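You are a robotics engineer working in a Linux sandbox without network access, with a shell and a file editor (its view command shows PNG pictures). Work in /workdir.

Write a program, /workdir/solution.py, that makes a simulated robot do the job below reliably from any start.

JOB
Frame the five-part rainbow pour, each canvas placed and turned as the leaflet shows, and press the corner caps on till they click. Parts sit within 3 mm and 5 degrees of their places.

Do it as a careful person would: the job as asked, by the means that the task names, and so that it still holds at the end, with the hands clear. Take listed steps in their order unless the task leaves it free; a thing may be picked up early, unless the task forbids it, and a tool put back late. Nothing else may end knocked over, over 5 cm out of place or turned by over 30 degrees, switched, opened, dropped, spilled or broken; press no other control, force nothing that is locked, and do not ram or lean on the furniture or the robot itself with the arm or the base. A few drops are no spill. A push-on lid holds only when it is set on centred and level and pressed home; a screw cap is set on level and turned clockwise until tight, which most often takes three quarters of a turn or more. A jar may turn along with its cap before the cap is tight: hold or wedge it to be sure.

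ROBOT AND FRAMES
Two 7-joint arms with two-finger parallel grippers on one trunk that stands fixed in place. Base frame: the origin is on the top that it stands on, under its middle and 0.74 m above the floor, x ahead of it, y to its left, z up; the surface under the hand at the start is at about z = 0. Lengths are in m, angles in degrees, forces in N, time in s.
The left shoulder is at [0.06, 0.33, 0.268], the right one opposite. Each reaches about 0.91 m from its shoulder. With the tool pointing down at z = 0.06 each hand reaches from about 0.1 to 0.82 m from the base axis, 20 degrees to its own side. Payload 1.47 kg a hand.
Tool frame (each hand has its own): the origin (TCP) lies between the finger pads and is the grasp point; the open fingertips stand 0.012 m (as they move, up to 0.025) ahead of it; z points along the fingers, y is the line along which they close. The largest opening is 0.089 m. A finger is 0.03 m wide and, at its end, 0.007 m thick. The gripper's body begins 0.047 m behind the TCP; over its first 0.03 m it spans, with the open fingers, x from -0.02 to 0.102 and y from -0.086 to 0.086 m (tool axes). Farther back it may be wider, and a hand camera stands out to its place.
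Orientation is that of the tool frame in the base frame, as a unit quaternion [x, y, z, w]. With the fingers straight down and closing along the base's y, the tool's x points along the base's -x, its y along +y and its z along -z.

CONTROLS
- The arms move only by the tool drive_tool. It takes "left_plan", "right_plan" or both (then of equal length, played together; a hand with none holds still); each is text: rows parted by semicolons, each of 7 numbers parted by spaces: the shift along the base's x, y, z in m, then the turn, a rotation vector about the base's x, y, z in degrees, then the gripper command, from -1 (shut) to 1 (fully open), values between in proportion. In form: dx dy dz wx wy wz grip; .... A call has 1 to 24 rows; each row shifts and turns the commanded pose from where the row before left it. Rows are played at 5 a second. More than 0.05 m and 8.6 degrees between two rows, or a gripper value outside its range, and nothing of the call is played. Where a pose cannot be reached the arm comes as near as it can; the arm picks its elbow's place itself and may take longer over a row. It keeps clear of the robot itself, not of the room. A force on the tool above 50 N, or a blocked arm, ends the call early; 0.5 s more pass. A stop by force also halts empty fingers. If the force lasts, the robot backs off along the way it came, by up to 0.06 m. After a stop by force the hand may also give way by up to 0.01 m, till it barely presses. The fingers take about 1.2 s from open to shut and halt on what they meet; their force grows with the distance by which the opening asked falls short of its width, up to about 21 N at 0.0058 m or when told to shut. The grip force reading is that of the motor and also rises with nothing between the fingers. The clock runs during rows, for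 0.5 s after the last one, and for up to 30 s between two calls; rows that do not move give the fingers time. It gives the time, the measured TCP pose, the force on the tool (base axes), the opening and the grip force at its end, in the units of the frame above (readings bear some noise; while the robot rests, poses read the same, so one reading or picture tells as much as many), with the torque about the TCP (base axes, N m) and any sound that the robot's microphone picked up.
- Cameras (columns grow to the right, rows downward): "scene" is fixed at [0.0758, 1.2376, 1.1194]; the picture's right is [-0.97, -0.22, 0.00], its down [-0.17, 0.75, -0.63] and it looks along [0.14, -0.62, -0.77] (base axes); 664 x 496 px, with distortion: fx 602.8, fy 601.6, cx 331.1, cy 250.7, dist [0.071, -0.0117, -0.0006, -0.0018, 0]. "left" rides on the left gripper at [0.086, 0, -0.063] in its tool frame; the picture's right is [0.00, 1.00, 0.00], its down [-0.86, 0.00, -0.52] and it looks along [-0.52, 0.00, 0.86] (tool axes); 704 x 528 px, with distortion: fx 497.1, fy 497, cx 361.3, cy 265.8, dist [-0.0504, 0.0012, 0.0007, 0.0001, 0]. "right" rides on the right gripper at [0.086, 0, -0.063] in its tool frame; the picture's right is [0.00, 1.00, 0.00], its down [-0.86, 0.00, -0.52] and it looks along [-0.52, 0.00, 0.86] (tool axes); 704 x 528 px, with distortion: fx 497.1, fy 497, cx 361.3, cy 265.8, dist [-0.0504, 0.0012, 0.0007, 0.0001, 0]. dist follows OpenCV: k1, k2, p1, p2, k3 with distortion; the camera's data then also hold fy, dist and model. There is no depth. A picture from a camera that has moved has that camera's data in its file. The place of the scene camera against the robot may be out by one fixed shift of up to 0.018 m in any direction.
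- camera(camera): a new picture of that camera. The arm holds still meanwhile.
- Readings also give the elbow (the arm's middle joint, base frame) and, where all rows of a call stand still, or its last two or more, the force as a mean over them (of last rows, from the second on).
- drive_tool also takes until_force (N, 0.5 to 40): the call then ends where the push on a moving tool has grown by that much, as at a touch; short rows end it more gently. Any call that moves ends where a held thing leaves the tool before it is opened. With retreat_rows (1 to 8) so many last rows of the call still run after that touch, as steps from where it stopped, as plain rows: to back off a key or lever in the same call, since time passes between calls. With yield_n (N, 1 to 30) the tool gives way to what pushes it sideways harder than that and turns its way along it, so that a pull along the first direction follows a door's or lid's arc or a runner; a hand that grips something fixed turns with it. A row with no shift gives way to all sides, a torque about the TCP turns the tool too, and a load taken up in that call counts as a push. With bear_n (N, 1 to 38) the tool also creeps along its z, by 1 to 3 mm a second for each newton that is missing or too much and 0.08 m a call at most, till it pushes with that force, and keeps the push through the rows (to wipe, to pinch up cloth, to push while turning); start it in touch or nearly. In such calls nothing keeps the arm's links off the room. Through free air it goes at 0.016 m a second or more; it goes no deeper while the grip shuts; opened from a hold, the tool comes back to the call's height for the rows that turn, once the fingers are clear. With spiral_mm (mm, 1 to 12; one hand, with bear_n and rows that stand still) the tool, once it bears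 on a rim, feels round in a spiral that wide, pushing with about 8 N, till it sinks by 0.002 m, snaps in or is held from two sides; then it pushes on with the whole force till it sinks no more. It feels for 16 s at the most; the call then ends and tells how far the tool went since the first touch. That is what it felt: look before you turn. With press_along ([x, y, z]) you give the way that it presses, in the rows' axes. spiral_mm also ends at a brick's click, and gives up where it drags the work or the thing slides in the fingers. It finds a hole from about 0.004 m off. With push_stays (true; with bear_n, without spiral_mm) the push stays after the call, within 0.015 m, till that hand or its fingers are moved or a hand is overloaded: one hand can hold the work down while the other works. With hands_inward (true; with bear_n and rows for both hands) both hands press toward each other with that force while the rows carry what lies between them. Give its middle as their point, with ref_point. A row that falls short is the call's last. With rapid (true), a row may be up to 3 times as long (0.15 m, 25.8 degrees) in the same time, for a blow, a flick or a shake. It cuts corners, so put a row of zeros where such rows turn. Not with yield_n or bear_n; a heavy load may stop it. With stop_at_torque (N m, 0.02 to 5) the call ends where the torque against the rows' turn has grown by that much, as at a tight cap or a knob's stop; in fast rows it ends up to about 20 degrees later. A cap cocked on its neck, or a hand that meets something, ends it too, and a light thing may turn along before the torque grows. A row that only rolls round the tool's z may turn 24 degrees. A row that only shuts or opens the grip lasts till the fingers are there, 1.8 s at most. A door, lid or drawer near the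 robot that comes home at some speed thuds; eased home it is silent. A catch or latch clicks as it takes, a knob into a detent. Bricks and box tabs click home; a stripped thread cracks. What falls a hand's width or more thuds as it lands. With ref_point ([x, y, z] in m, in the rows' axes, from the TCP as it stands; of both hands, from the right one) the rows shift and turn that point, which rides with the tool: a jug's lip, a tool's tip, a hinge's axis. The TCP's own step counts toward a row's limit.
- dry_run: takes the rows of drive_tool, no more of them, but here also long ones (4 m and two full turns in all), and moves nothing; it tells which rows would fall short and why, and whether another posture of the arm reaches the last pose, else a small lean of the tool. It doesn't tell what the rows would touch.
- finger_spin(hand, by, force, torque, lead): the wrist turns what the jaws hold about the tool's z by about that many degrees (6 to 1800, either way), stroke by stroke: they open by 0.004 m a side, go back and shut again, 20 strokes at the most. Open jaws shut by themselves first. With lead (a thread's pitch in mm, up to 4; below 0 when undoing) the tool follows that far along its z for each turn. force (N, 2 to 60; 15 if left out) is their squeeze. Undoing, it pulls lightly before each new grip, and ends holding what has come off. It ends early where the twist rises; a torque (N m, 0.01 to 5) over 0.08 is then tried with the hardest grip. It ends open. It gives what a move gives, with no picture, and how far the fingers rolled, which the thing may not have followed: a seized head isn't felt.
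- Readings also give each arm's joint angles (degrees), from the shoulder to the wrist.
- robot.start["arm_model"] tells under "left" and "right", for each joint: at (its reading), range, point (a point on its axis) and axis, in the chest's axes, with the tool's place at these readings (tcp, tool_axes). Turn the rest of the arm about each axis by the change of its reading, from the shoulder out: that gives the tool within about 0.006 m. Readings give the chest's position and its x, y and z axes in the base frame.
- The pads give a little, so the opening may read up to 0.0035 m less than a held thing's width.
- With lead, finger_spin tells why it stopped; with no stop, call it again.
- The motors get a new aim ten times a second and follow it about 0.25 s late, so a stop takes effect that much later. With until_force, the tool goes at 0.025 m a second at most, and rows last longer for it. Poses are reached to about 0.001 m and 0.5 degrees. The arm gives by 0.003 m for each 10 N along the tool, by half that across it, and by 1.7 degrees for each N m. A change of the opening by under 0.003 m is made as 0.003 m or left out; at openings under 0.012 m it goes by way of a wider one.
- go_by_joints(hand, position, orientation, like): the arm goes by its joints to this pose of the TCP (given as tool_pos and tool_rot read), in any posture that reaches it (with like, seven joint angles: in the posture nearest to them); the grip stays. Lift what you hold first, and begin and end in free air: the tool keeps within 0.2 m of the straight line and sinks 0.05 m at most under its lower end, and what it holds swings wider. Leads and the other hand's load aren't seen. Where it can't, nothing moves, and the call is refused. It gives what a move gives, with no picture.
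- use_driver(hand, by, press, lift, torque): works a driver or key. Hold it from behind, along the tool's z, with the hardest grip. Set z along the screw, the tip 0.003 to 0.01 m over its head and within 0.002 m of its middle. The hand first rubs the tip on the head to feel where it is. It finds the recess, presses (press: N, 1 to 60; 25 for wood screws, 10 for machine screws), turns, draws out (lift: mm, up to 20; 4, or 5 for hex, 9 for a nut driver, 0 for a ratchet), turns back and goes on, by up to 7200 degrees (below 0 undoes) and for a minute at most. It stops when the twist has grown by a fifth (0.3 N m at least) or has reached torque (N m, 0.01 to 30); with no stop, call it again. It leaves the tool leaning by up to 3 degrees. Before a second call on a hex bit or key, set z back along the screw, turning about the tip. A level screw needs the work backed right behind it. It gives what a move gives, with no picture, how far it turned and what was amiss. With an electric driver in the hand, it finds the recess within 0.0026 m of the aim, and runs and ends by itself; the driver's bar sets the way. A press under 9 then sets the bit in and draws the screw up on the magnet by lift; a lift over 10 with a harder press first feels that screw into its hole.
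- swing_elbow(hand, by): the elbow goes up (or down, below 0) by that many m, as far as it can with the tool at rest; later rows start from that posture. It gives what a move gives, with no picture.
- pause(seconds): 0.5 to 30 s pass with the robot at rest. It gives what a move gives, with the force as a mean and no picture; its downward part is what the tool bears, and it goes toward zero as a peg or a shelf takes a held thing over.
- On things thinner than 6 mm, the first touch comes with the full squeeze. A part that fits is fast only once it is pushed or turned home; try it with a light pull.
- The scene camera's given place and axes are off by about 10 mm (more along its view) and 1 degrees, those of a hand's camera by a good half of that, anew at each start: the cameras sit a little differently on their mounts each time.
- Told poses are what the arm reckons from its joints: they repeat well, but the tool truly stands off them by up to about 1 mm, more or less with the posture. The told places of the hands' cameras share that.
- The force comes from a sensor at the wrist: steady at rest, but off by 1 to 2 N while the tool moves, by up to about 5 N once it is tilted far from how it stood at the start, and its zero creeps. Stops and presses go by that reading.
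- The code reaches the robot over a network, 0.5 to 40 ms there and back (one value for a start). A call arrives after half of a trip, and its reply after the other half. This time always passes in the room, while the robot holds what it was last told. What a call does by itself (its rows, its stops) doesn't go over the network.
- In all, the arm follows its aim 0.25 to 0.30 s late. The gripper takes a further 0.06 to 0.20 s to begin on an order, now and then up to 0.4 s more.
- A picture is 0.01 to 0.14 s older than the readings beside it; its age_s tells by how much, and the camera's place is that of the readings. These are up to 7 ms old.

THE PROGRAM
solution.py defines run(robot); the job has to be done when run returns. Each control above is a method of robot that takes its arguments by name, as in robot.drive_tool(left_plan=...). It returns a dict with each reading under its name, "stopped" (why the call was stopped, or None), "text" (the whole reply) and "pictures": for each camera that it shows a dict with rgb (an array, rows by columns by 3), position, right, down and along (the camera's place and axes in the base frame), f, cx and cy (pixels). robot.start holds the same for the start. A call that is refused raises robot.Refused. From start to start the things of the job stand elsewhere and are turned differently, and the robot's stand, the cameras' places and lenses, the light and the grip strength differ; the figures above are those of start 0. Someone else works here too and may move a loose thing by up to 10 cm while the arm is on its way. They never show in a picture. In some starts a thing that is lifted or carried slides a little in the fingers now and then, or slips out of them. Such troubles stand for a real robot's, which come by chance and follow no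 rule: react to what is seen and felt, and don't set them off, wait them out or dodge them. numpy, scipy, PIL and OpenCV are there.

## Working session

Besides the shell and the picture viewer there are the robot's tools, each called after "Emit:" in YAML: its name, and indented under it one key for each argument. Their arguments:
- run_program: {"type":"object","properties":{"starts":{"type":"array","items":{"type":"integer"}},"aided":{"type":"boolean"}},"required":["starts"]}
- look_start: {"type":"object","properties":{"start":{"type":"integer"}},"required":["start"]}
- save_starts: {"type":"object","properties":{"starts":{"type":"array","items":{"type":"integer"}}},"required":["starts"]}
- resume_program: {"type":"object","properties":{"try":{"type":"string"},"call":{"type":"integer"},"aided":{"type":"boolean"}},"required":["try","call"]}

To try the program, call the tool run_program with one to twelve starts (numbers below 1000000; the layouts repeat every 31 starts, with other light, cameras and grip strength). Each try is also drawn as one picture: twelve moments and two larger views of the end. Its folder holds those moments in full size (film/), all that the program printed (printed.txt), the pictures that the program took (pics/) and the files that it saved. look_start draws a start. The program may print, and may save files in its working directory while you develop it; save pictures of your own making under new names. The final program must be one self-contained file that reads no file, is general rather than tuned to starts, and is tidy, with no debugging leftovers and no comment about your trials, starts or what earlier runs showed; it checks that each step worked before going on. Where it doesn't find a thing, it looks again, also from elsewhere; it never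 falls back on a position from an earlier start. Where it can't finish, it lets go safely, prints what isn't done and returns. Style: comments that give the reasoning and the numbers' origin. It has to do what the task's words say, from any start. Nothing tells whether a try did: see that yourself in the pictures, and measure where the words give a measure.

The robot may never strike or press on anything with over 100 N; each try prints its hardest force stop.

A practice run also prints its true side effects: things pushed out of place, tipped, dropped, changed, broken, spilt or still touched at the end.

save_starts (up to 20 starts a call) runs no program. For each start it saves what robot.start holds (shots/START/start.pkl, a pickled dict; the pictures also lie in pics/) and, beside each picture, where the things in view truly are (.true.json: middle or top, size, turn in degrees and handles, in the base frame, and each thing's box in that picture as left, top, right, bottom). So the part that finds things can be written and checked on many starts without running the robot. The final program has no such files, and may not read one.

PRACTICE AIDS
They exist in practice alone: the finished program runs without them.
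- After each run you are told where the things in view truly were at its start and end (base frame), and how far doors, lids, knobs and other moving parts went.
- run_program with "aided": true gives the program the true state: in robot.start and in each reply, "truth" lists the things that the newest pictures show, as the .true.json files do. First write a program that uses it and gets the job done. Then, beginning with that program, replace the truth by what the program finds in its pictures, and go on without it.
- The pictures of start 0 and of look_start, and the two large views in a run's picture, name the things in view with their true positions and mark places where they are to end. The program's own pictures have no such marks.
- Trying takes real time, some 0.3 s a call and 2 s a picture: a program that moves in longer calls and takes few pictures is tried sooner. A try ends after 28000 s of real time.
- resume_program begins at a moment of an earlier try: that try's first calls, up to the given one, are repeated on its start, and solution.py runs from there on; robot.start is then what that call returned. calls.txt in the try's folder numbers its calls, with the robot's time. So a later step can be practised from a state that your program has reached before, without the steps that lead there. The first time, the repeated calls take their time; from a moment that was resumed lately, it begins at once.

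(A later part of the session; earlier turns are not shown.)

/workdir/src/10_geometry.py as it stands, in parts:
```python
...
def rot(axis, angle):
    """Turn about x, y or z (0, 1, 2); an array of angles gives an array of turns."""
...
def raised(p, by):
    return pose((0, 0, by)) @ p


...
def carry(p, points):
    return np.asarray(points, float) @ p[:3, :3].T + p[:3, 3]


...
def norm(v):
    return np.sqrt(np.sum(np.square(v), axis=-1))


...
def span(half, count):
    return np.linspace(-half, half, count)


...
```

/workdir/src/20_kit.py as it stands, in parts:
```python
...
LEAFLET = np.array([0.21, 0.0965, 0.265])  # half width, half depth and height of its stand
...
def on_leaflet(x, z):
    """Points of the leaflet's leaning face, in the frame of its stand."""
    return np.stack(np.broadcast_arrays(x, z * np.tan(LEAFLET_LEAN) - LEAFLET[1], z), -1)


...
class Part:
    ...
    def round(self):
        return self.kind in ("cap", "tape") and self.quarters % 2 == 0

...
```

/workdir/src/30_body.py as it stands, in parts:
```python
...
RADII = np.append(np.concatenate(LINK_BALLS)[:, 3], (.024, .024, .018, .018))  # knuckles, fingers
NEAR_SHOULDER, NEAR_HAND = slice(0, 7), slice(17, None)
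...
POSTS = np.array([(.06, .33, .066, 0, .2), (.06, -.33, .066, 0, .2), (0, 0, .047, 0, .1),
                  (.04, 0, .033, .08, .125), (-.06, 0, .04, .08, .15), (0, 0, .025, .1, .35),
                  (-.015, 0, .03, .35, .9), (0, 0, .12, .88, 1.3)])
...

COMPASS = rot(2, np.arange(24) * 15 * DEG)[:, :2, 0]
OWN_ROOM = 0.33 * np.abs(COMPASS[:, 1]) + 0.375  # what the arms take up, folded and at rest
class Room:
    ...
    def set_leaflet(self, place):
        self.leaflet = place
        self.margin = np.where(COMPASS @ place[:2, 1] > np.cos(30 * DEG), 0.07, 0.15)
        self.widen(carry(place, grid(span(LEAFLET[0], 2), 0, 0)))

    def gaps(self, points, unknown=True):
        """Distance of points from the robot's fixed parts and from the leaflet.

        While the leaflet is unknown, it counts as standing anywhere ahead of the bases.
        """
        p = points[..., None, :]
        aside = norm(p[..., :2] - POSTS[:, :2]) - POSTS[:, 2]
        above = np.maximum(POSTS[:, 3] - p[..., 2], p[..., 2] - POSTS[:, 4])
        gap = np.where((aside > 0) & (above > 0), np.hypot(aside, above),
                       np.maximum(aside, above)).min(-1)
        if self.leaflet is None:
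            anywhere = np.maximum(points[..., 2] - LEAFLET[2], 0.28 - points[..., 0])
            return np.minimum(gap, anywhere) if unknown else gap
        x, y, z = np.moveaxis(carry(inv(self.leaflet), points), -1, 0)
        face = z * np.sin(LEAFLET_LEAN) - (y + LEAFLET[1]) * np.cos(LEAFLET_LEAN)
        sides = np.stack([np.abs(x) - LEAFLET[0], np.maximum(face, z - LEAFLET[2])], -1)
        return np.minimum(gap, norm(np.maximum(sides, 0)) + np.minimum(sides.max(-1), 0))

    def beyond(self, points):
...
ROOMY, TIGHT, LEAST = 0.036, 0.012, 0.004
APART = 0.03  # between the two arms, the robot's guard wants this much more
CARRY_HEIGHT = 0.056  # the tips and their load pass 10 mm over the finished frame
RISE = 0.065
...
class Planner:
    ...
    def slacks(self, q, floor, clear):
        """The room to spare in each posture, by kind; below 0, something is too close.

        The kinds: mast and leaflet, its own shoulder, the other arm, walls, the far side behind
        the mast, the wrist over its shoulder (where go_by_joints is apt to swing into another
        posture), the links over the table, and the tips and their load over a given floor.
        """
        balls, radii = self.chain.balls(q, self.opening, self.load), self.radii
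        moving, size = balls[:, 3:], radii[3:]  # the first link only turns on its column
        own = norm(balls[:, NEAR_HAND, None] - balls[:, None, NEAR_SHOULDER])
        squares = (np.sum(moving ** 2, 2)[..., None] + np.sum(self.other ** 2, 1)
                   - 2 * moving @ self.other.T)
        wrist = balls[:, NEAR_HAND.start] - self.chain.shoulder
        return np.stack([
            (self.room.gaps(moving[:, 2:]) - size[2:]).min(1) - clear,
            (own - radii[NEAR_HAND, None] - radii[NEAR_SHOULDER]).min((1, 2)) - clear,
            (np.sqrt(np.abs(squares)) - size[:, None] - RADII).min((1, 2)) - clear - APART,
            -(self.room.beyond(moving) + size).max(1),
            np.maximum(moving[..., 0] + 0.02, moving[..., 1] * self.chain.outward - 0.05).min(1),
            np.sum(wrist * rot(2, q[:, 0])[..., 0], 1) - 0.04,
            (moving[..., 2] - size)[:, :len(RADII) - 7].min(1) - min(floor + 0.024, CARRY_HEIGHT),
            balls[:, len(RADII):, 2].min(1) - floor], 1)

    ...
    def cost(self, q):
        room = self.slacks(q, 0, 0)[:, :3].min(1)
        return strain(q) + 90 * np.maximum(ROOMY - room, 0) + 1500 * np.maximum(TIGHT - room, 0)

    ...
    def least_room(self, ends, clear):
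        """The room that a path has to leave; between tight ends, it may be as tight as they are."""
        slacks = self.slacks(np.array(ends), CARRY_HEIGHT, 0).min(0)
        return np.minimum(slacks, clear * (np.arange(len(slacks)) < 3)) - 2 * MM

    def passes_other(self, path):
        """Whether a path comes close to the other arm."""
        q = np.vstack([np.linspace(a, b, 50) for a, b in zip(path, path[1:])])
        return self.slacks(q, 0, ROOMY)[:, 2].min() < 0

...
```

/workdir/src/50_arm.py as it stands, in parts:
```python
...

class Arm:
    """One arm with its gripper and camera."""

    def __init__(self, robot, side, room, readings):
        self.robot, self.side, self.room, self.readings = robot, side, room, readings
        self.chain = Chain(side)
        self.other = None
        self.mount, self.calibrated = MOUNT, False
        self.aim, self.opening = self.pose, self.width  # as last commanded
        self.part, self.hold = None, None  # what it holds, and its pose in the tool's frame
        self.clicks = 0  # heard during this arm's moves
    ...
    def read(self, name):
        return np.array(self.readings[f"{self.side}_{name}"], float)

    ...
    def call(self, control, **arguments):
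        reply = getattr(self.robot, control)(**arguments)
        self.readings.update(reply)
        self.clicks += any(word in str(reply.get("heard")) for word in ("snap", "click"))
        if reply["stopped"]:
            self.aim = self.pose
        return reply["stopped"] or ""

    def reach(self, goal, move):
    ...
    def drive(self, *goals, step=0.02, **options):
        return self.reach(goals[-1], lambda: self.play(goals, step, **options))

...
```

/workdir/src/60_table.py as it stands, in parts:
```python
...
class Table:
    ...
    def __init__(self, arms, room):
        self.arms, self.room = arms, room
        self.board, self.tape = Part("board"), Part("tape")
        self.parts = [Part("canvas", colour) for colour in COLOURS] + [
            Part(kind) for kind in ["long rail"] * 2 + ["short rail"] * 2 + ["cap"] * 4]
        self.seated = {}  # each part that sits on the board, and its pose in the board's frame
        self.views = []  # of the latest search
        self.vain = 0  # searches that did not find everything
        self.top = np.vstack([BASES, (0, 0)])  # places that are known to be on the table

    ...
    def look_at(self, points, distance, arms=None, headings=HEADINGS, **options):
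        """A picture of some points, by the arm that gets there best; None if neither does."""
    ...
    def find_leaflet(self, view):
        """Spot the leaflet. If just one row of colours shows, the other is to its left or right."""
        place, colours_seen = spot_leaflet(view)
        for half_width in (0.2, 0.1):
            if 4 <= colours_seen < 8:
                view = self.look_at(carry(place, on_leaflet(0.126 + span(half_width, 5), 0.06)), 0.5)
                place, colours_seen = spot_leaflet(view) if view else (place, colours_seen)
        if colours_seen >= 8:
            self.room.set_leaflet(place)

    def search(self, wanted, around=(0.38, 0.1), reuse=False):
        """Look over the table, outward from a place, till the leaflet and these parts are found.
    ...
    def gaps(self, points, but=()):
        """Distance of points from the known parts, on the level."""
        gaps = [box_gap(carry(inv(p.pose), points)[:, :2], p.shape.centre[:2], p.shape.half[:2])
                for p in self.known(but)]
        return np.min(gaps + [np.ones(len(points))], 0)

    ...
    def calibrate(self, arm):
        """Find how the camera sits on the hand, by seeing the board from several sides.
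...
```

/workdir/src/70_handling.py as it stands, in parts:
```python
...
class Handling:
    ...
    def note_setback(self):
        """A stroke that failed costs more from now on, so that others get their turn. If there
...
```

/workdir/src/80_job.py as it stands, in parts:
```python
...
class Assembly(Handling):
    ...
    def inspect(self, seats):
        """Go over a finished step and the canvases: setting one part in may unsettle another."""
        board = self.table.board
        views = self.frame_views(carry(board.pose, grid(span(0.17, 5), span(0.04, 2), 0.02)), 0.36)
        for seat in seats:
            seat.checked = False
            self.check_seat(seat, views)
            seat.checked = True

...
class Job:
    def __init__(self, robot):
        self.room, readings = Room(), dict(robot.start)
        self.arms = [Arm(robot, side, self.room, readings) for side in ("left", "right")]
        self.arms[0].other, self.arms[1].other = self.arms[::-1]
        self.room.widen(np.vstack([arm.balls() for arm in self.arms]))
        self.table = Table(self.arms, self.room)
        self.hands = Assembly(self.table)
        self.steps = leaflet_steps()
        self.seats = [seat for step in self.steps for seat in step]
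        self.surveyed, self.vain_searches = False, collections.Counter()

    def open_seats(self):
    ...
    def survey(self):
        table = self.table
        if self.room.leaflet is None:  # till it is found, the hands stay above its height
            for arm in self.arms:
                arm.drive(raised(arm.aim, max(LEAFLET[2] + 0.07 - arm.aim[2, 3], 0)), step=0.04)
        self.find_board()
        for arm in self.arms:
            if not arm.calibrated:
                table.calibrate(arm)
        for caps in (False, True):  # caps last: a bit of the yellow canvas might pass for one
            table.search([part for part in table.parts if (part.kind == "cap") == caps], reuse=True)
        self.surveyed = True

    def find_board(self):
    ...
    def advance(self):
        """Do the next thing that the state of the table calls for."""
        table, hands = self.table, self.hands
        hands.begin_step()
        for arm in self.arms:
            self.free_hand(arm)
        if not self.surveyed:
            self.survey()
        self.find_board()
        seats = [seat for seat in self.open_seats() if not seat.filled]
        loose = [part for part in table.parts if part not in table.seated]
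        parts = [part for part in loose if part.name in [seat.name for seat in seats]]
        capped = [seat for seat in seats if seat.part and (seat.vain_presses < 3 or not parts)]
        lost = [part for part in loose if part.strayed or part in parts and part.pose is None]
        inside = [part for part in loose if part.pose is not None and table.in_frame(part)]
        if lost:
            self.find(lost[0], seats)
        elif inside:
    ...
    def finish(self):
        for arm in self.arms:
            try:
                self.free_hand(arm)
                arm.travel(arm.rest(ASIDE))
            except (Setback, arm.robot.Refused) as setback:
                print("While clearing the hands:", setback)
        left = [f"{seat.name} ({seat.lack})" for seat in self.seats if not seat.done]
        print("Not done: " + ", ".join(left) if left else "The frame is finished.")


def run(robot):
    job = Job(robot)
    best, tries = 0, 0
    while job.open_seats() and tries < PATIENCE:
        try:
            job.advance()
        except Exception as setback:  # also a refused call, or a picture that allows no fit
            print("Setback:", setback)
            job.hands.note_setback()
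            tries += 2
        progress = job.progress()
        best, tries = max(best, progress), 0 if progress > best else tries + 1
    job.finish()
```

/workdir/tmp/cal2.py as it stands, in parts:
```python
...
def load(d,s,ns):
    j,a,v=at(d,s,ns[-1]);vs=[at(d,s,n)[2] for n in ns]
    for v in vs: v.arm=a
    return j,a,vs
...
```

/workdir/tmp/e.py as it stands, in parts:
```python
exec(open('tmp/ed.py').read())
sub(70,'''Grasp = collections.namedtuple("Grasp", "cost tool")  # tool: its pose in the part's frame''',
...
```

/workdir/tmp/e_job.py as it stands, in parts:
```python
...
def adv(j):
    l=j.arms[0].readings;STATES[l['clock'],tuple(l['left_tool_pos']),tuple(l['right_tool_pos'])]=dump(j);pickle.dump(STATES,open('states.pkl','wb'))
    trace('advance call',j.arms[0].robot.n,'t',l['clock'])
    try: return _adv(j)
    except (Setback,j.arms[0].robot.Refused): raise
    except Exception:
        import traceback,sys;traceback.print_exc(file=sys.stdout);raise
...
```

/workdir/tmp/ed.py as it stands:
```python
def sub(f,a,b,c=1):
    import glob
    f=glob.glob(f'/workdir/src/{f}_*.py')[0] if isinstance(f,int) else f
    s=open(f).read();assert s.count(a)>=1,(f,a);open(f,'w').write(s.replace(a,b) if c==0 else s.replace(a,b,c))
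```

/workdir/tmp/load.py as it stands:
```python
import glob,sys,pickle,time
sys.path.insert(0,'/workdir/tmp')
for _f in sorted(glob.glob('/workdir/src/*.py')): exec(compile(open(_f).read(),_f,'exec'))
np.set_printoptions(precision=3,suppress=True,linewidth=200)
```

```bash
cd /workdir; grep -h 'passed its limit\|blocked' runs/037_start17/moves.txt runs/039_start17/moves.txt | cut -c1-170; cp -r src tmp/src_1200; (time python3 tmp/dry.py > tmp/dry_before.txt 2>&1) 2>&1 | grep real; cut -c1-150 tmp/dry_before.txt
```

```text
472 607.8 go_by l [0.3217, 0.4485, 0.2682] w 0.0888 g 0.1 F [0.5, 0.6, -0.4]  stopped (left hand): the force on the tool passed its limit at 130 N (
608 842.0 go_by l [0.2452, 0.5323, 0.1567] w 0.0248 g 0.0 F [0.1, 0.5, -1.0]  stopped (left hand): the force on the tool passed its limit at 82 N (t
1943 3322.5 go_by l [0.2677, 0.6191, 0.5594] w 0.0888 g 0.2 F [-2.6, -2.3, -2.1]  stopped (left hand): the force on the tool passed its limit at 54 N (t
2267 3877.9 go_by l [0.2648, 0.6241, 0.5767] w 0.0888 g 0.4 F [-1.5, -1.8, -0.8]  stopped (left hand): the force on the tool passed its limit at 85 N (t
real	9m13.238s
0 cpu7/2 long  l4.5, OUT long rail l out-2 len54 z22, flip, [1/7>1/7 z12], [2/54>2/57 z12], [3/59>2/55 z13], [21/82>4/92 z14], OUT cap l out-10 len92 
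1 cpu15/2 SLIDE l 20,-9, long  r3.7, longoff2.7, short l5.6, [2/52>1/52 z13], [1/25>1/25 z12], [16/44>2/44 z13], [17/72>2/83 z20], OUT cap l out0 len8
2 cpu16/4 [1/17>1/17 z12], [4/16>1/21 z12], [2/59>2/54 z12], cap l3.5, [23/46>4/45 z13], press l3.9/0.0 r0.20, flip
3 cpu13/3 [2/42>2/42 z12], [1/22>1/22 z12], [2/18>2/18 z12], [17/53>1/68 z14], press l3.9/0.3 r0.20, flip
4 cpu19/3 long  r3.6, longoff2.7, RELAY short r>l, SLIDE r 20,20, [2/19>2/19 z12], [2/62>2/61 z13], [2/27>2/27 z13], [46/69>12/90 z16], OUT cap l out-
5 cpu14/4 OUT short rail l out-3 len71 z25, short r3.8, OUT short rail r out-11 len84 z23, [14/51>2/59 z13], [1/22>1/22 z12], [2/16>2/16 z12], [22/67>
6 cpu16/3 yello l4.1, flip, long  l4.7, longoff4.2, OUT short rail l out-3 len81 z25, [2/26>2/26 z12], [3/41>1/39 z12], [2/66>2/64 z13], [13/93>1/94 z
7 cpu23/7 [2/50>1/53 z12], [16/22>3/34 z12], [20/77>0/90 z12], OUT cap l out-7 len90 z12, [4/13>4/13 z12]
8 cpu17/3 yello l5.0, flip, OUT yellow canvas l out-4 len63 z20, flip, [1/22>1/22 z12], [14/67>1/74 z13], [3/25>1/28 z13], [27/72>4/87 z15], press l3.
9 cpu17/4 OUT long rail l out-9 len56 z34, [1/19>1/19 z12], [3/22>1/23 z12], [16/53>2/58 z14], [32/46>4/44 z15], press l3.6/0.0 r0.18, flip
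10 cpu14/3 SLIDE l 30,-30, long  l5.1, longoff4.2, SLIDE l 20,10, [1/22>1/22 z12], [2/54>2/54 z13], [1/23>1/23 z12], [44/68>17/93 z15], OUT cap l out-
11 cpu34/9 OUT purple canvas l out-4 len76 z26, SLIDE r 10,-19, OUT long rail l out-19 len29 z22, long  r3.7, longoff1.5, SLIDE r 40,40, [3/72>2/65 z1
12 cpu13/2 OUT red canvas r out-11 len70 z25, short l3.6, [1/15>1/15 z12], [21/72>21/72 z12], [3/56>2/60 z14], [3/6>3/6 z12]
13 cpu14/4 short l4.3, flip, [5/48>1/51 z12], [2/27>2/27 z12], [1/17>1/17 z12], [42/52>3/52 z13], press l3.6/0.0 r0.20, flip
14 cpu18/4 OUT purple canvas l out-2 len70 z22, OUT long rail l out-12 len44 z30, short l7.2, flip, [2/49>1/51 z13], [1/13>1/13 z12], [2/26>1/29 z13],
15 cpu22/3 yello l4.3, OUT yellow canvas l out-7 len61 z21, flip, SLIDE r 20,-19, long  r3.9, longoff1.5, SLIDE r 40,10, [2/26>2/26 z12], [2/46>1/48 z
16 cpu18/5 yello l4.0, flip, long  l3.7, OUT long rail l out-3 len69 z29, flip, [2/39>1/39 z12], [2/31>2/31 z13], [3/42>3/42 z14], [11/83>0/85 z13], p
17 cpu11/1 yello r5.0, flip, OUT yellow canvas r out-3 len57 z22, [4/19>1/25 z12], [1/16>1/16 z12], [2/78>2/59 z15], [19/68>3/82 z22], OUT cap r out0 
18 cpu18/4 yello l4.0, flip, long  r5.4, longoff1.5, SLIDE r 20,20, [2/35>2/35 z12], [0/17>0/17 z12], [0/29>0/29 z12], [35/75>1/91 z13], OUT cap l out
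19 cpu14/3 short l3.8, [1/13>1/13 z12], [16/36>1/38 z14], [2/44>1/44 z15], [20/87>18/89 z12], press l3.6/0.0 r0.18, flip
20 cpu33/5 red c l4.3, OUT red canvas l out7 len93 z22, flip, green r6.6, OUT green canvas r out7 len133 z36, SLIDE l 10,-49, OUT long rail l out-6 le
21 cpu11/3 [16/49>4/54 z13], [16/23>1/27 z12], [3/26>1/28 z13], [44/67>6/85 z15], press l3.8/0.0 r0.19, flip
22 cpu16/3 OUT red canvas l out0 len96 z45, [1/31>1/31 z12], [3/29>1/30 z12], [13/65>2/57 z14], [43/61>5/56 z13], press l2.6/0.3 r0.21
23 cpu14/4 red c l4.1, [2/33>2/33 z12], [2/53>1/53 z14], [2/24>2/24 z13], [45/64>5/88 z17], press l3.3/0.0 r0.16, flip
24 cpu36/4 SLIDE r 10,-30, OUT red canvas l out-7 len51 z21, RELAY yello l>l, OUT long rail l out-1 len75 z22, longoff1.5, short l5.8, OUT short rail 
25 cpu18/4 longoff1.5, short l4.5, SLIDE r 30,20, [1/28>1/28 z12], [2/27>2/27 z12], [17/29>1/33 z12], [20/86>7/104 z20], OUT cap l out-1 len104 z20, p
26 cpu23/4 long  r4.7, longoff2.7, OUT short rail l out-4 len69 z28, [2/45>1/44 z12], [7/33>2/33 z12], [2/69>2/62 z15], RELAY cap r>l, [0/49>0/49 z9],
27 cpu16/3 OUT long rail l out-10 len23 z21, long  r5.3, longoff2.7, [2/42>1/42 z12], [3/36>1/36 z12], [2/53>1/53 z14], [1/104>1/90 z24], OUT cap l ou
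28 cpu13/3 [1/13>1/13 z12], [2/64>1/66 z13], [45/60>2/82 z13], [3/21>3/21 z13]
29 cpu14/2 [1/23>1/23 z12], [3/55>2/55 z12], [2/30>2/30 z12], [40/49>15/72 z12]
30 cpu25/4 green l6.4, flip, SLIDE l 10,-19, long  l5.3, OUT long rail l out-14 len53 z23, flip, OUT short rail l out-5 len94 z22, [18/46>1/60 z12], [
```

```bash
cd /workdir; cat > tmp/t23.py <<'E'
import pickle,glob,numpy as np
for D in ('032_start11','037_start17','039_start17'):
    D='/workdir/runs/'+D;prev=None;print(D)
    for n in range(len(glob.glob(D+'/v*.pkl'))):
        r,l=pickle.load(open(f'{D}/v{n}.pkl','rb'))
        t=[(t['centre'][:2],t['yaw']) for t in r.get('truth') or [] if 'leaf' in t['name']]
        if t and t!=prev: print(' last same',globals().get('m'),'->',n,l['clock'],l.get('call'),t);prev=t
        if t: m=n,l['clock']
E
python3 tmp/t23.py
```

```text
/workdir/runs/032_start11
 last same None -> 0 5.3 5 [([0.614, 0.224], -93.0)]
 last same (98, 644.2) -> 100 660.7 463 [([0.704, 0.247], -90.0)]
/workdir/runs/037_start17
 last same (124, 733.3) -> 1 6.5 7 [([0.623, 0.029], -46.0)]
/workdir/runs/039_start17
 last same (142, 909.9) -> 1 8.2 7 [([0.623, 0.029], -46.0)]
```

```bash
cd /workdir; awk '$2>=640 && $2<=662' runs/032_start11/moves.txt | cut -c1-110
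```

```text
450 642.8 drive l [0.279, 0.4439, 0.211] w 0.0264 g 0.1 F [-0.2, -0.1, 0.6]  
451 644.2 go_by l [0.2652, 0.443, 0.1105] w 0.0264 g 0.1 F [0.3, 0.1, 0.5]  
453 645.2 drive l [0.2653, 0.4461, 0.0721] w 0.0264 g 0.0 F [0.3, -0.1, 0.9]  
454 647.1 drive l [0.266, 0.4466, 0.0464] w 0.0264 g 0.0 F [-0.2, -0.1, 1.2]  
455 648.5 drive l [0.2661, 0.4466, 0.0464] w 0.018 g 27.8 F [0.6, 0.1, 1.3]  
456 650.8 drive l [0.267, 0.4446, 0.112] w 0.0188 g 27.5 F [-0.2, 0.0, -5.4]  
457 653.0 go_by l [0.3366, 0.5286, 0.1362] w 0.0532 g 28.0 F [-20.9, 9.4, 4.6]  
458 654.1 go_by l [0.3467, 0.535, 0.1313] w 0.0 g 21.3 F [0.0, 0.9, 0.5] thud stopped (left hand): the held th
459 656.4 go_by l [0.3409, 0.4177, 0.4324] w 0.0 g 21.1 F [-0.6, -0.6, 0.1]  
460 658.3 drive l [0.3406, 0.4181, 0.4322] w 0.0888 g 0.1 F [-0.4, -0.3, -0.1]  
462 660.7 go_by l [0.4379, 0.3675, 0.1691] w 0.0888 g 0.1 F [-0.9, -0.8, -1.2]  
```

```bash
cd /workdir && python3 - <<'E'
exec(open('tmp/ed.py').read())
sub(30,'''    def gaps(self, points, unknown=True):
        """Distance of points from the robot's fixed parts and from the leaflet.

        While the leaflet is unknown, it counts as standing anywhere ahead of the bases.
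        """
        p = points[..., None, :]
        aside = norm(p[..., :2] - POSTS[:, :2]) - POSTS[:, 2]
        above = np.maximum(POSTS[:, 3] - p[..., 2], p[..., 2] - POSTS[:, 4])
        gap = np.where((aside > 0) & (above > 0), np.hypot(aside, above),
                       np.maximum(aside, above)).min(-1)
        if self.leaflet is None:
            anywhere = np.maximum(points[..., 2] - LEAFLET[2], 0.28 - points[..., 0])
            return np.minimum(gap, anywhere) if unknown else gap
''','''    def gaps(self, points, unknown=True):
        return np.minimum(post_gaps(points), self.leaflet_gaps(points, unknown))

    def leaflet_gaps(self, points, unknown=True):
        """Distance of points from the leaflet. While it is unknown, it counts as standing anywhere
        ahead of the bases, or if so asked nowhere."""
        if self.leaflet is None:
            anywhere = np.maximum(points[..., 2] - LEAFLET[2], 0.28 - points[..., 0])
            return anywhere if unknown else np.ones_like(anywhere)
''')
sub(30,'''        return np.minimum(gap, norm(np.maximum(sides, 0)) + np.minimum(sides.max(-1), 0))
''','''        return norm(np.maximum(sides, 0)) + np.minimum(sides.max(-1), 0)
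''')
sub(30,'''COMPASS = rot(2,''','''def post_gaps(points):
    """Distance of points from the robot's fixed parts."""
    p = points[..., None, :]
    aside = norm(p[..., :2] - POSTS[:, :2]) - POSTS[:, 2]
    above = np.maximum(POSTS[:, 3] - p[..., 2], p[..., 2] - POSTS[:, 4])
    return np.where((aside > 0) & (above > 0), np.hypot(aside, above),
                    np.maximum(aside, above)).min(-1)


COMPASS = rot(2,''')
sub(30,'''        The kinds: mast and leaflet, its own shoulder, the other arm, walls, the far side behind
        the mast, the wrist over its shoulder (where go_by_joints is apt to swing into another
        posture), the links over the table, and the tips and their load over a given floor.
''','''        The kinds: the other arm, the posts, its own shoulder, the leaflet, walls, the far side
        behind the mast, the wrist over its shoulder (where go_by_joints is apt to swing into
        another posture), the links over the table, and the tips and their load over a given floor.
''')
sub(30,'''            (self.room.gaps(moving[:, 2:]) - size[2:]).min(1) - clear,
            (own - radii[NEAR_HAND, None] - radii[NEAR_SHOULDER]).min((1, 2)) - clear,
            (np.sqrt(np.abs(squares)) - size[:, None] - RADII).min((1, 2)) - clear - APART,
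''','''            (np.sqrt(np.abs(squares)) - size[:, None] - RADII).min((1, 2)) - clear - APART,
            (post_gaps(moving[:, 2:]) - size[2:]).min(1) - clear,
            (own - radii[NEAR_HAND, None] - radii[NEAR_SHOULDER]).min((1, 2)) - clear,
            (self.room.leaflet_gaps(moving) - size).min(1) - clear - LEAFLET_DOUBT,
''')
sub(30,'''CARRY_HEIGHT = 0.056''','''LEAFLET_DOUBT = 0.01  # by which its corners may be off; it is so light that a push isn't felt
CARRY_HEIGHT = 0.056''')
sub(30,"room = self.slacks(q, 0, 0)[:, :3].min(1)","room = self.slacks(q, 0, 0)[:, :4].min(1)")
sub(30,"(np.arange(len(slacks)) < 3)","(np.arange(len(slacks)) < 4)")
sub(30,"self.slacks(q, 0, ROOMY)[:, 2].min() < 0","self.slacks(q, 0, ROOMY)[:, 0].min() < 0")
sub(50,'''

class Arm:''','''

class Knock(Exception):
    """An arm ran into something. No other way is tried till the room has been looked at anew."""


class Arm:''')
sub(50,'''        if reply["stopped"]:
            self.aim = self.pose
        return reply["stopped"] or ""
''','''        stop = reply["stopped"] or ""
        if stop:
            self.aim = self.pose
        if control == "go_by_joints" and ("passed its limit" in stop or "blocked" in stop):
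            raise Knock(f"{self.side} arm: {stop}")
        return stop
''')
sub(60,'''        self.views = []  # of the latest search
''','''        self.views, self.leaflet_view = [], None  # of the latest search, and where it was spotted
''')
sub(60,'''                view = self.look_at(carry(place, on_leaflet(0.126 + span(half_width, 5), 0.06)), 0.5)
''','''                row = on_leaflet(0.126 + span(half_width, 5), 0.06)
                view = self.look_at(carry(place, row), 0.5)
''')
sub(60,'''            self.room.set_leaflet(place)
''','''            self.room.set_leaflet(place)
            self.leaflet_view = view
''')
sub(80,'''        table = self.table
        if self.room.leaflet is None:  # till it is found, the hands stay above its height
            for arm in self.arms:
                arm.drive(raised(arm.aim, max(LEAFLET[2] + 0.07 - arm.aim[2, 3], 0)), step=0.04)
        self.find_board()
        for arm in self.arms:
            if not arm.calibrated:
                table.calibrate(arm)
''','''        table = self.table
        for arm in sorted(self.arms, key=lambda arm: arm is not table.leaflet_view.arm):
            if not arm.calibrated:
                table.calibrate(arm)
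                table.find_leaflet(table.leaflet_view)  # by the told mount it was up to 25 mm off
''')
sub(80,'''        board = self.table.board
        if board.pose is None or self.room.leaflet is None:
''','''        board = self.table.board
        for arm in self.arms:  # till the leaflet is found, the hands stay above its height
            if self.room.leaflet is None and arm.aim[0, 3] > 0.1:
                arm.drive(raised(arm.aim, max(LEAFLET[2] + 0.07 - arm.aim[2, 3], 0)), step=0.04)
        if board.pose is None or self.room.leaflet is None:
''')
sub(80,'''        if not self.surveyed:
            self.survey()
        self.find_board()
''','''        if self.knocked:  # the leaflet is the one tall thing that can move
            self.knocked, self.room.leaflet = False, None
        self.find_board()
        if not self.surveyed:
            self.survey()
''')
sub(80,'''        self.surveyed, self.vain_searches = False, collections.Counter()
''','''        self.surveyed, self.knocked, self.vain_searches = False, False, collections.Counter()
''')
sub(80,"except (Setback, arm.robot.Refused) as setback:","except (Setback, Knock, arm.robot.Refused) as setback:")
sub(80,'''            job.hands.note_setback()
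''','''            job.hands.note_setback()
            job.knocked |= isinstance(setback, Knock)
''')
sub('tmp/e_job.py',"(Setback,j.arms","(Setback,Knock,j.arms")
E
tail -8 src/80_job.py; grep -n 'slacks' tmp/dry.py; python3 - <<'E'
import pickle,glob
for f in sorted(glob.glob('/workdir/shots/*/start.pkl'))[:40]:
    s=pickle.load(open(f,'rb'));print(round(s['left_tool_pos'][0],2),round(s['right_tool_pos'][0],2),end=' | ')
E
```

```text
        except Exception as setback:  # also a refused call, or a picture that allows no fit
            print("Setback:", setback)
            job.hands.note_setback()
            job.knocked |= isinstance(setback, Knock)
            tries += 2
        progress = job.progress()
        best, tries = max(best, progress), 0 if progress > best else tries + 1
    job.finish()
0.2 0.46 | 0.13 0.5 | 0.35 0.39 | 0.39 0.45 | 0.39 0.45 | 0.39 0.37 | 0.56 0.37 | 0.39 0.38 | 0.48 0.38 | 0.39 0.27 | 0.48 0.37 | 0.45 0.4 | 0.42 0.42 | 0.42 0.39 | 0.4 0.49 | 0.48 0.46 | 0.41 0.43 | 0.45 0.39 | 0.37 0.46 | 0.47 0.46 | 0.35 0.38 | 0.41 0.38 | 0.46 0.4 | 0.41 0.37 | 0.4 0.46 | 0.42 0.39 | 0.44 0.5 | 0.36 0.46 | 0.46 0.39 | 0.39 0.48 | 0.37 0.4 | 
```

```bash
cd /workdir && python3 - <<'E'
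exec(open('tmp/ed.py').read())
sub(80,"for arm in sorted(self.arms, key=lambda arm: arm is not table.leaflet_view.arm):","for arm in self.arms:")
E
(OMP_NUM_THREADS=1 python3 tmp/dry.py > tmp/dry_after.txt 2>&1 &) ; sed -n 1,153p src/70_handling.py; sed -n 186,400p src/70_handling.py
```

```text
# ---------------------------------------------------------------- picking up and carrying

# How each kind is held: the width between the pads; the opening to come down and to let go with,
# which fits the 16 mm between a canvas and a rail; the opening to hold with; the height of the
# tips over the part's foot; the headings; the most lean; and places along the part with what each
# one costs. A rail that is held off its middle, or with a corner of the pads, is apt to swing.
# A canvas gives, and springs back slowly. It gets half the full squeeze; with less, the jaws hunt.
Grip = collections.namedtuple("Grip", "width loose tight tips headings lean offsets")
GRIPS = {
    "canvas": Grip(0.040, 0.057, 0.036, 0.003, (90, -90), 36, {0: 0, 0.02: 0.5}),
    "long rail": Grip(0.018, 0.022, 0, 0.007, (0, 180), 12, {0: 0, 0.02: 1.5, 0.04: 8}),
    "short rail": Grip(0.018, 0.022, 0, 0.007, (0, 180), 24, {0: 0, 0.025: 0.4, 0.05: 1.2}),
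    "cap": Grip(0.016, 0.026, 0, 0.003, range(0, 360, 30), 45, {0: 0}),
}
LIGHT_HOLD = 0.047  # holds a canvas with 2 N; squeezed any more, it clamps its block
# Close to the robot or the leaflet, or to get into a gap, the tool leans about the line along which
# it closes. Close to other parts, its tips stay higher. Both cost something.
LEANS = {0: 0, 12: 0.9, 24: 2.5, 30: 3.5, 36: 4.5, 45: 7}
SHALLOW = {0: 0, 5 * MM: 8, 7 * MM: 16}
# tool: its pose in the part's frame. shut: the tips bear on the part instead of holding it.
Grasp = collections.namedtuple("Grasp", "cost tool shut", defaults=[False])


def both_ways(costs):
    return [(sign * value, cost) for value, cost in costs.items()
            for sign in ((1, -1) if value else (1,))]


def on_corner(lean, opening):
    """A leaning tool's pose, from the low corner of its tips; without a lean, from their middle."""
    return (pose(turn=rot(1, lean * DEG) @ FINGERS_DOWN)
            @ pose((0.015 * np.sign(lean), 0, -fingertip(opening))))


def grasps(part):
    """The ways to hold a part, the cheapest first."""
    grip, found = GRIPS[part.kind], []
    headings = range(0, 360, 90) if part.kind == "cap" and not part.round else grip.headings
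    leans = {lean: cost * 36 / min(grip.lean, 36)
             for lean, cost in LEANS.items() if lean <= grip.lean}
    ways = list(itertools.product(headings, both_ways(grip.offsets), both_ways(leans)))
    if part.kind == "cap":  # one that lies against something is taken with the pads' edges
        ways += [(heading, (offset, 3 if part.round or heading in headings else 7), (0, 0))
                 for heading in range(0, 360, 10) for offset in span(0.011, 2)]
    for (heading, (offset, a), (lean, b)), (shallow, c) in itertools.product(ways, SHALLOW.items()):
        corner = np.sign(lean) * 0.015 * (1 - abs(lean) / 45)  # from the middle of their touch
        found.append(Grasp(a + b + c, flat(0, 0, heading * DEG, grip.tips + shallow)
                           @ flat(offset + corner, 0) @ on_corner(lean, grip.width)))
    return sorted(found, key=first)


def top_grasps(canvas):
    """Between its neighbours in the frame, the fingers only get at the top of a canvas."""
    return [Grasp(cost, raised(tool, 6 * MM)) for cost, tool, _ in grasps(canvas) if cost < 8]


def grip_on(part):
    grip = GRIPS[part.kind]
    return grip._replace(loose=0.025) if part.quarters else grip


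def turning(part, sense):
    """Grasps for turning a tipped part about its x, and the pose to let it go in: on its edge, past
    its tipping point at 42 to 48 degrees, and turned as far as the fingers stay over the table.

    A rail is held by its top. A cap is held with one corner of the tips, which start out leaning
    the other way.
    """
    upright = on_corner(0, GRIPS[part.kind].width)
    if part.kind == "cap":
        turn, lean = 62 * DEG, pose(part.shape.centre, rot(0, -sense * 45 * DEG))
        ways = [Grasp(0, lean @ flat(0, -sense * 0.01, heading * DEG, -4.5 * MM) @ upright)
                for heading in (90, -90)]
    else:
        turn = 52 * DEG
        ways = [Grasp(cost, flat(offset, 0, heading * DEG, 0.012) @ upright) for heading in (0, 180)
                for offset, cost in both_ways({0: 0, 0.02: 3})]
    return ways, pose(part.shape.half[1] * np.sin(turn) * UP, rot(0, sense * turn))


def presses(part):
    """The ways to set the shut tips on a part. Pushed on its rim, a cap cocks and jams; so flat
    tips cover its whole top, and leaning ones bear on its middle with their low edge."""
    ways = [(0.3 * abs(shift) / 0.005, 0, shift) for shift in span(0.005, 3)]
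    ways += [(3 + cost, lean, 0) for lean, cost in both_ways(LEANS) if 0 < abs(lean) < 45]
    return sorted((Grasp(cost, flat(0, 0, heading, 2 * part.shape.half[2]) @ flat(shift, 0)
                         @ on_corner(lean, 0), True)
                   for cost, lean, shift in ways for heading in HEADINGS), key=first)


class Handling:
    """Takes parts from where they lie to where they are wanted."""

    def __init__(self, table):
        self.table, self.arms = table, table.arms
        self.costs = {}  # of strokes, kept while nothing moves
        self.latest, self.failed = None, []  # strokes as (arm, tool pose)

    def begin_step(self):
        self.costs, self.latest = {}, None

    def note_setback(self):
        """A stroke that failed costs more from now on, so that others get their turn. If there
        was none to be made, the postures that were shunned get another chance."""
        if self.latest:
            self.failed.append(self.latest)
        else:
            for arm in self.arms:
                arm.refused.clear()

    def hand_gap(self, part, grasp, place):
        """How far the hand, as it comes down on a part at a place, keeps off all other parts."""
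        tool, opening = place @ grasp.tool, 0 if grasp.shut else grip_on(part).loose
        points = [carry(p.pose, p.shape.skin) for p in self.table.known([part])
                  if norm(p.pose[:2, 3] - tool[:2, 3]) < p.shape.half.max() + 0.15]
        points, hand = carry(inv(tool), np.vstack(points + [UP])), LINK_BALLS[-1]
        gaps = [box_gap(points, c, half) for c, half, _ in fingers(opening).boxes]
        return min(np.min(gaps), (norm(points[:, None] - hand[:, :3]) - hand[:, 3]).min())

    def stroke(self, arm, part, grasp, place):
        """Posture and cost for an arm to hold a part so at a place; None if it cannot."""
        planner = arm.planner(grip_on(part).loose, part.shape, inv(grasp.tool), other_rests=AWAY)
        return planner.stroke(place @ grasp.tool)

    def cost(self, arm, part, grasp, place):
        tool = place @ grasp.tool
        key = (arm.side, part.kind, part.quarters, *np.round(tool, 3).ravel())
        if key not in self.costs:
            among = part.pose if part in self.table.seated else place  # the frame moves as one
            fits = arm.distance(tool[:3, 3]) < 0.87 and self.hand_gap(part, grasp, among) > 1.5 * MM
            stroke = fits and self.stroke(arm, part, grasp, place)
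            stretch = arm.distance(place[:3, 3]) - 0.5  # stretched, it is soft
            fails = sum(by is arm and np.all(norm(between(tried, tool)) < (0.015, 0.15))
                        for by, tried in self.failed)
            self.costs[key] = stroke[1] + 3 * max(stretch, 0) + fails ** 2 / 2 if stroke else np.inf
        return self.costs[key]

    def best_move(self, part, *stations, ways=None):
        """The cheapest (cost, arm, grasp, places) that serves one of each station's places."""
        best = (np.inf, None, None, None)
        for grasp, arm in itertools.product(ways or grasps(part), self.arms):
            cost, places = grasp.cost, []
            for station in stations:
                if cost >= best[0] - 0.3:
                    break
                costs = [self.cost(arm, part, grasp, place) for place in station]
                cost, places = cost + min(costs), places + [station[np.argmin(costs)]]
            else:
                best = min(best, (cost, arm, grasp, places), key=first)
        return best

        if arm.opening > grip.loose:
            arm.grip(grip.loose)
        self.hover(arm, part, grasp, part.pose)
        arm.grip(grip.loose)
        self.remeasure(part, arm.look())
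        if part.kind == "canvas" and self.table.in_frame(part):
            self.close_on(arm, part, grasp, LIGHT_HOLD)
            arm.drive(raised(arm.aim, 0.02), step=0.003)
            part.pose = raised(part.pose, 0.02)
            arm.grip(grip.tight)
        else:
            self.close_on(arm, part, grasp, grip.tight)
        if not arm.holds or abs(arm.width - grip.width) > 4.5 * MM:
            self.table.lose(part)
            raise Setback(f"the fingers did not close on the {part.name}")
        # The jaws centre the part and turn it square; along them it stays where it lay.
        shift, turn = between(inv(grasp.tool), inv(arm.pose) @ part.pose)
        arm.part, arm.hold = part, inv(grasp.tool)
        arm.hold = pose(arm.hold[:3, 3] + shift * (1, 0, 1), rot(1, turn[1]) @ arm.hold[:3, :3])
        self.table.lose(part)
        arm.withdraw()

    def free_place(self, part, holders):
        """The nearest free place where each (arm, grasps) holds the part with ease and room."""
        near = (part.last_seen if part.pose is None else part.pose)[:3, 3]
        spots = grid(np.arange(0.15, 0.7, 0.025), span(0.7, 57), 0)
        reach = np.array([arm.distance(spots) for arm, _ in holders])
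        spots = spots[np.argsort(0.15 * norm(spots - near) + np.abs(reach - HANDY).max(0))]
        places = (flat(x, y, yaw) for x, y, _ in spots for yaw in np.arange(8) * 45 * DEG)
        best = np.inf, None
        for count, place in enumerate(p for p in places if self.table.has_room(part, p)):
            cost = sum(min(120 * max(0.045 - self.hand_gap(part, grasp, place), 0)
                           + self.cost(arm, part, grasp, place) for grasp in ways)
                       for arm, ways in holders)
            best = min(best, (cost, place), key=first)
            if best[0] < 0.02 * count or count > 1500:  # the longer it takes, the less choosy
                break
        if best[1] is None:
            raise Setback(f"there is no free place for the {part.name}")
        return best[1]

    def lay_down(self, arm, place, aside=0.0):
        part = arm.part
        self.hover(arm, part, Grasp(0, inv(arm.hold)), place)
        self.check_hold(arm, arm.look())
        arm.drive(raised(place, 0.02) @ inv(arm.hold))
        arm.feel(raised(place, -1.5 * MM) @ inv(arm.hold), 3)
        self.let_go(arm, level(arm.pose @ arm.hold), aside)

    def let_go(self, arm, place, aside=0.0):
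        """Open and withdraw. From a part on its edge, the fingers go off the way its top falls."""
        part, arm.part = arm.part, None
        self.table.put(part, place)
        arm.grip(grip_on(part).loose)
        if aside:
            way = 0.3 * UP - unit(arm.aim[:3, 2] * (1, 1, 0))
            arm.drive(pose(aside * way) @ arm.aim, step=0.003)
        arm.withdraw()

    def turn_up(self, part):
        """Tip a fallen part by a quarter turn toward upright. Then it has to be examined anew."""
        places = [part.pose @ flat(0, 0, heading) for heading in (HEADINGS if part.round else [0])]
        offers = []
        for sense in {2: (-1, 1), 3: (1,)}.get(part.quarters, (-1,)):
            ways, on_edge = turning(part, sense)
            offers.append((*self.best_move(part, places, ways=ways), on_edge))
        _, arm, grasp, places, on_edge = min(offers, key=first)
        if arm is None:  # too hemmed in for that
            return self.shift(part, [way for way in ways if way.cost == 0])
        part.pose = places[0]
        place = self.free_place(part, [(arm, [Grasp(0, on_edge @ grasp.tool)])])
        trace("== turn", part.name, part.quarters, arm.side, place[:2, 3])
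        self.pick(arm, part, grasp)
        self.lay_down(arm, place @ on_edge, aside=0 if part.kind == "cap" else 0.02)
        return self.table.lose(part)

    def shift(self, part, ways, taker=None):
        """Lay a part down in the open, where it can be taken anew in one of these ways."""
        on_block = part.kind == "canvas" and self.table.in_frame(part)
        _, arm, grasp, _ = self.best_move(part, [part.pose], ways=on_block and top_grasps(part))
        if arm is None and on_block and part.pose[2, 3] < BOARD_TOP + 2.5 * MM:  # it can't slide
            raise Setback(f"no arm gets the {part.name} off its block")
        if arm is None:
            return self.drag(part)
        place = self.free_place(part, [(arm, [grasp]), (taker or arm, ways)])
        trace("== relay", part.name, arm.side, (taker or arm).side, place[:2, 3], grasp.cost)
        self.pick(arm, part, grasp)
        return self.lay_down(arm, place)

    def drag(self, part):
        """Draw a part that no grasp gets at away from its neighbours, the shut tips on its top."""
        offsets = grid(span(0.003, 3), span(0.003, 3), 0)
        ways = [Grasp(cost + 2000 * norm(offset), pose(offset) @ tool, True)
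                for cost, tool, _ in presses(part) for offset in offsets]
        for shift in self.table.ways_out(part):
            _, arm, way, _ = self.best_move(part, [part.pose], [pose(shift) @ part.pose],
                                            ways=sorted(ways, key=first))
            if arm:
                break
        else:
            self.table.lose(part)  # a new look may show it otherwise
            raise Setback(f"no arm gets at the {part.name}")
        trace("== drag", part.name, arm.side, shift / MM, way.cost)
        arm.grip(0)
        self.hover(arm, part, way, part.pose)
        goal = part.pose @ way.tool
        self.table.lose(part)
        self.failed.append(self.latest)  # should the part stay here, another way is tried
        arm.drive(raised(goal, 0.012))
        if arm.feel(raised(goal, -4 * MM), 3):
            arm.play([pose(shift) @ arm.aim], 0.004, bear_n=5, press_along=[0, 0, -1])
            arm.aim = arm.pose
        arm.withdraw()

    def check_hold(self, arm, view):
        """Measure how the part sits in the fingers, and tell whether it is seen there at all.

        It can only slide and swing between the pads, and most likely it has done neither. They
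        hold it square and centred; where it does not look so, it is the camera that is off.
        """
        pads, part = pose((0, 0, 0.018)), arm.part
        shape = canvas_shape(arm.width) if part.kind == "canvas" else part.shape
        things = [(shape, inv(pads) @ arm.hold)]
        measure = functools.partial(fit, [view], things,
                                    mount_leeway=spread(0.6, yaw=0.35 * (part.kind != "cap")))
        result = measure(view.tool @ pads, spread(0.7, 0, 0.5, 0.1, 0.25, 0.08))
        trace("hold", result.share, np.concatenate(between(pads, inv(view.tool) @ result.pose)) / spread(1, 1, 1, 1, 1, 1))
        if result.share < 0.85:
            slid = max((measure(view.tool @ raised(pads, down * MM), spread(3, 0, 2, 0.1, 4, 0.08))
                        for down in (-4, 0, 4, 8, 12)), key=lambda other: other.share)
            trace("slid", slid.share, np.concatenate(between(pads, inv(view.tool) @ slid.pose)) / spread(1, 1, 1, 1, 1, 1))
            if slid.share > result.share + 0.15:
                result = slid
        if result.share < SURE[part.kind] - 0.08:  # the fingers shade some of its edges
            return False
        arm.hold, arm.mount = inv(view.tool) @ result.pose @ things[0][1], arm.mount @ result.mount
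        return True

    def check_board(self, view):
        """Measure the board with all that sits on it, and then alone: the parts have some play."""
        table, board = self.table, self.table.board
        result = table.measure(board, [view], spread(2, 2, 0.5, yaw=0.4), level(board.pose))
        trace("board", result.share, np.concatenate(between(board.pose, result.pose))[[0, 1, 2, 5]] / (MM, MM, MM, DEG))
        if result.share < 0.6:  # it may have been pushed
            pushed = table.measure(board, [view], spread(7, 7, 0.5, yaw=2), level(board.pose))
            trace("pushed", pushed.share)
            result = pushed if pushed.share > 0.72 else result
        if result.share < 0.45:
            table.lose(board)
            raise Setback("the board is no longer where it was")
        alone = fit([view], [(board.shape, ALONE)], result.pose, spread(0.8, 0.8, 0.3, yaw=0.15),
                    table.hiders([view], [board]))
        trace("alone", alone.share, np.concatenate(between(result.pose, alone.pose))[[0, 1, 2, 5]] / (MM, MM, MM, DEG), alone.pose[:3, 3] / MM, yaw_of(alone.pose) / DEG)
        table.put(board, alone.pose if alone.share > 0.6 else result.pose)
```

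```bash
cd /workdir && sed -n '/def ways_out/,$p' src/60_table.py; grep -v 'alone\|peck\|press\|above\| board [01]\| seat \| hold \| pin \|match\| down \[\|slid \|wide\|pushed' runs/061_start89/log.txt | sed 's/^ *//; s/  */ /g' | cut -c1-75 | awk '/DROPPED cap/{f=1} f' | head -60 | tr '\n' '|'
```

```text
    def ways_out(self, part):
        """Shifts that free a hemmed-in part and run it into nothing, the most freeing first."""
        points = np.vstack([carry(p.pose, p.shape.skin) for p in self.known([part])])
        points, offers = points[points[:, 2] > part.pose[2, 3] + 5 * MM], []
        ways, half = rot(2, HEADINGS + yaw_of(part.pose))[..., 0], part.shape.half[:2]
        for length, way in itertools.product((0.035, 0.018), ways):
            places = [pose(far * way) @ part.pose for far in np.linspace(0, length, 8)]
            rims = [carry(place, part.shape.rim(0.015, 0.01)) for place in places]
            gaps = np.array([np.append(box_gap(carry(inv(place), points)[:, :2], 0, half),
                                       self.room.gaps(rim) / 3)
                             for place, rim in zip(places, rims)])
            crowding = np.exp(-gaps / 0.008).sum(1)
            if gaps.min() > min(gaps[0].min(), 0) - 2 * MM and self.on_top(rims[-1]):
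                offers.append((crowding[-1] / crowding[0], length * way))
        return [shift for left, shift in sorted(offers, key=first) if left < 0.9]

    def calibrate(self, arm):
        """Find how the camera sits on the hand, by seeing the board from several sides.

        The mount may be off by 15 mm and a degree, and the pins leave 0.5 mm of play. Its turn
        about the line of sight hardly shows here; that is read off the parts in the fingers.
        """
        blocks = carry(self.board.pose, grid(np.arange(-2, 3) * PITCH, 0, BLOCK_TOP))
        unhandy = np.abs(arm.distance(blocks) - 0.36) + 0.3 * norm(blocks - blocks[2])
        middle = blocks[np.argmin(unhandy)]
        away = np.arctan2(*(middle - arm.chain.shoulder)[1::-1])
        views = [self.look_at(middle + grid(span(0.02, 2), span(0.02, 2), 0), distance, [arm],
                              away + DEG * (turn + span(30, 5)), tilts=tilts)
                 for distance, turn, tilts in ((0.36, -100, (15, 0, 31)), (0.18, -110, (0, 15)),
                                               (0.2, 0, (0, 15, 31)), (0.18, 110, (0, 15)),
                                               (0.32, 90, (15, 0, 31)))]
        views = [view for view in views if view]
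        if len(views) < 3:
            raise Setback(f"the {arm.side} camera cannot see the board from enough sides")
        for scale in (1, 1, 0.5):
            result = self.measure(self.board, views, scale * spread(5, 5, yaw=1),
                                  mount_leeway=scale * spread(4, 4, 8, 0.5, 0.5), sway=0.1)
            arm.mount = arm.mount @ result.mount
            self.put(self.board, result.pose)
        if result.share < 0.7:
            arm.mount = MOUNT
            self.lose(self.board)
            raise Setback(f"the {arm.side} camera's pictures of the board do not agree")
        arm.calibrated = True
        self.views += views
Setback: DROPPED cap -66 20 -4|v215 advance call 862 t 1308.60|v219 examined 0.82 0 [408.77 67.51 -0.46] 39.11 1.07|v219 advance call 872 t 1322.00|v219 == cap left 0.03 0.00|v223 advance call 892 t 1352.20|v224 advance call 902 t 1366.50|v224 == cap right 0.06 0.00|Setback: DROPPED cap -51 -36 -23|v225 advance call 915 t 1390.60|v229 examined 0.94 0 [247.84 24.86 -0.79] 83.57 0.62|v229 advance call 929 t 1411.40|v229 == cap left 0.16 0.00|Setback: DROPPED cap 0 30 48|v230 advance call 941 t 1438.20|v234 examined 0.79 1 [509.88 394.64 0.06] -174.90 1.20|v234 advance call 950 t 1449.50|v234 == relay cap left left [0.45 0.38] 7|v236 advance call 963 t 1475.20|v236 == turn cap 1 left [0.45 0.4 ]|v238 advance call 976 t 1500.10|v242 examined 0.80 0 [449.96 414.78 -0.69] -152.89 1.35|v242 advance call 985 t 1510.40|v242 == cap left 0.04 0.00|v246 advance call 1003 t 1539.70|v247 advance call 1015 t 1554.70|v247 == cap right 1.92 0.90|Setback: DROPPED cap 25 -48 13|v248 advance call 1028 t 1581.00|v252 examined 0.83 1 [209.33 70.09 11.07] -145.76 1.94|v252 advance call 1037 t 1591.80|v252 == relay purple canvas left left [ 0.17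 -0.07] 0.00|Setback: the fingers did not close on the purple canvas|v253 advance call 1050 t 1620.90|v257 examined 0.83 0 [264.23 105.97 17.35] -90.48 11.38|v257 advance call 1061 t 1632.90|Setback: no arm gets at the purple canvas|v257 advance call 1061 t 1632.90|v261 examined 0.78 0 [264.25 106.03 17.37] -90.50 11.36|v261 advance call 1069 t 1642.20|Setback: no arm gets at the purple canvas|v261 advance call 1069 t 1642.20|v265 examined 0.78 0 [264.14 105.98 17.54] -90.51 11.52|v265 advance call 1077 t 1651.50|Setback: no arm gets at the purple canvas|v265 advance call 1077 t 1651.50|v269 examined 0.82 0 [264.18 106.03 17.4 ] -90.50 11.52|v269 advance call 1085 t 1660.90|Setback: no arm gets at the purple canvas|v269 advance call 1085 t 1660.90|v273 examined 0.79 0 [264.33 105.94 17.41] -90.49 11.42|v273 advance call 1093 t 1670.50|Setback: no arm gets at the purple canvas|v273 advance call 1093 t 1670.50|v277 examined 0.85 0 [264.06 105.85 17.34] -90.51 11.47|v277 advance call 1101 t 1679.70|Setback: no arm gets at the purple canvas|v277 advance call 1101 t 1679.70|v281 examined 0.79 0 [264.26 105.95 17.56] -90.48 11.58|v281 advance call 1109 t 1688.90|
```

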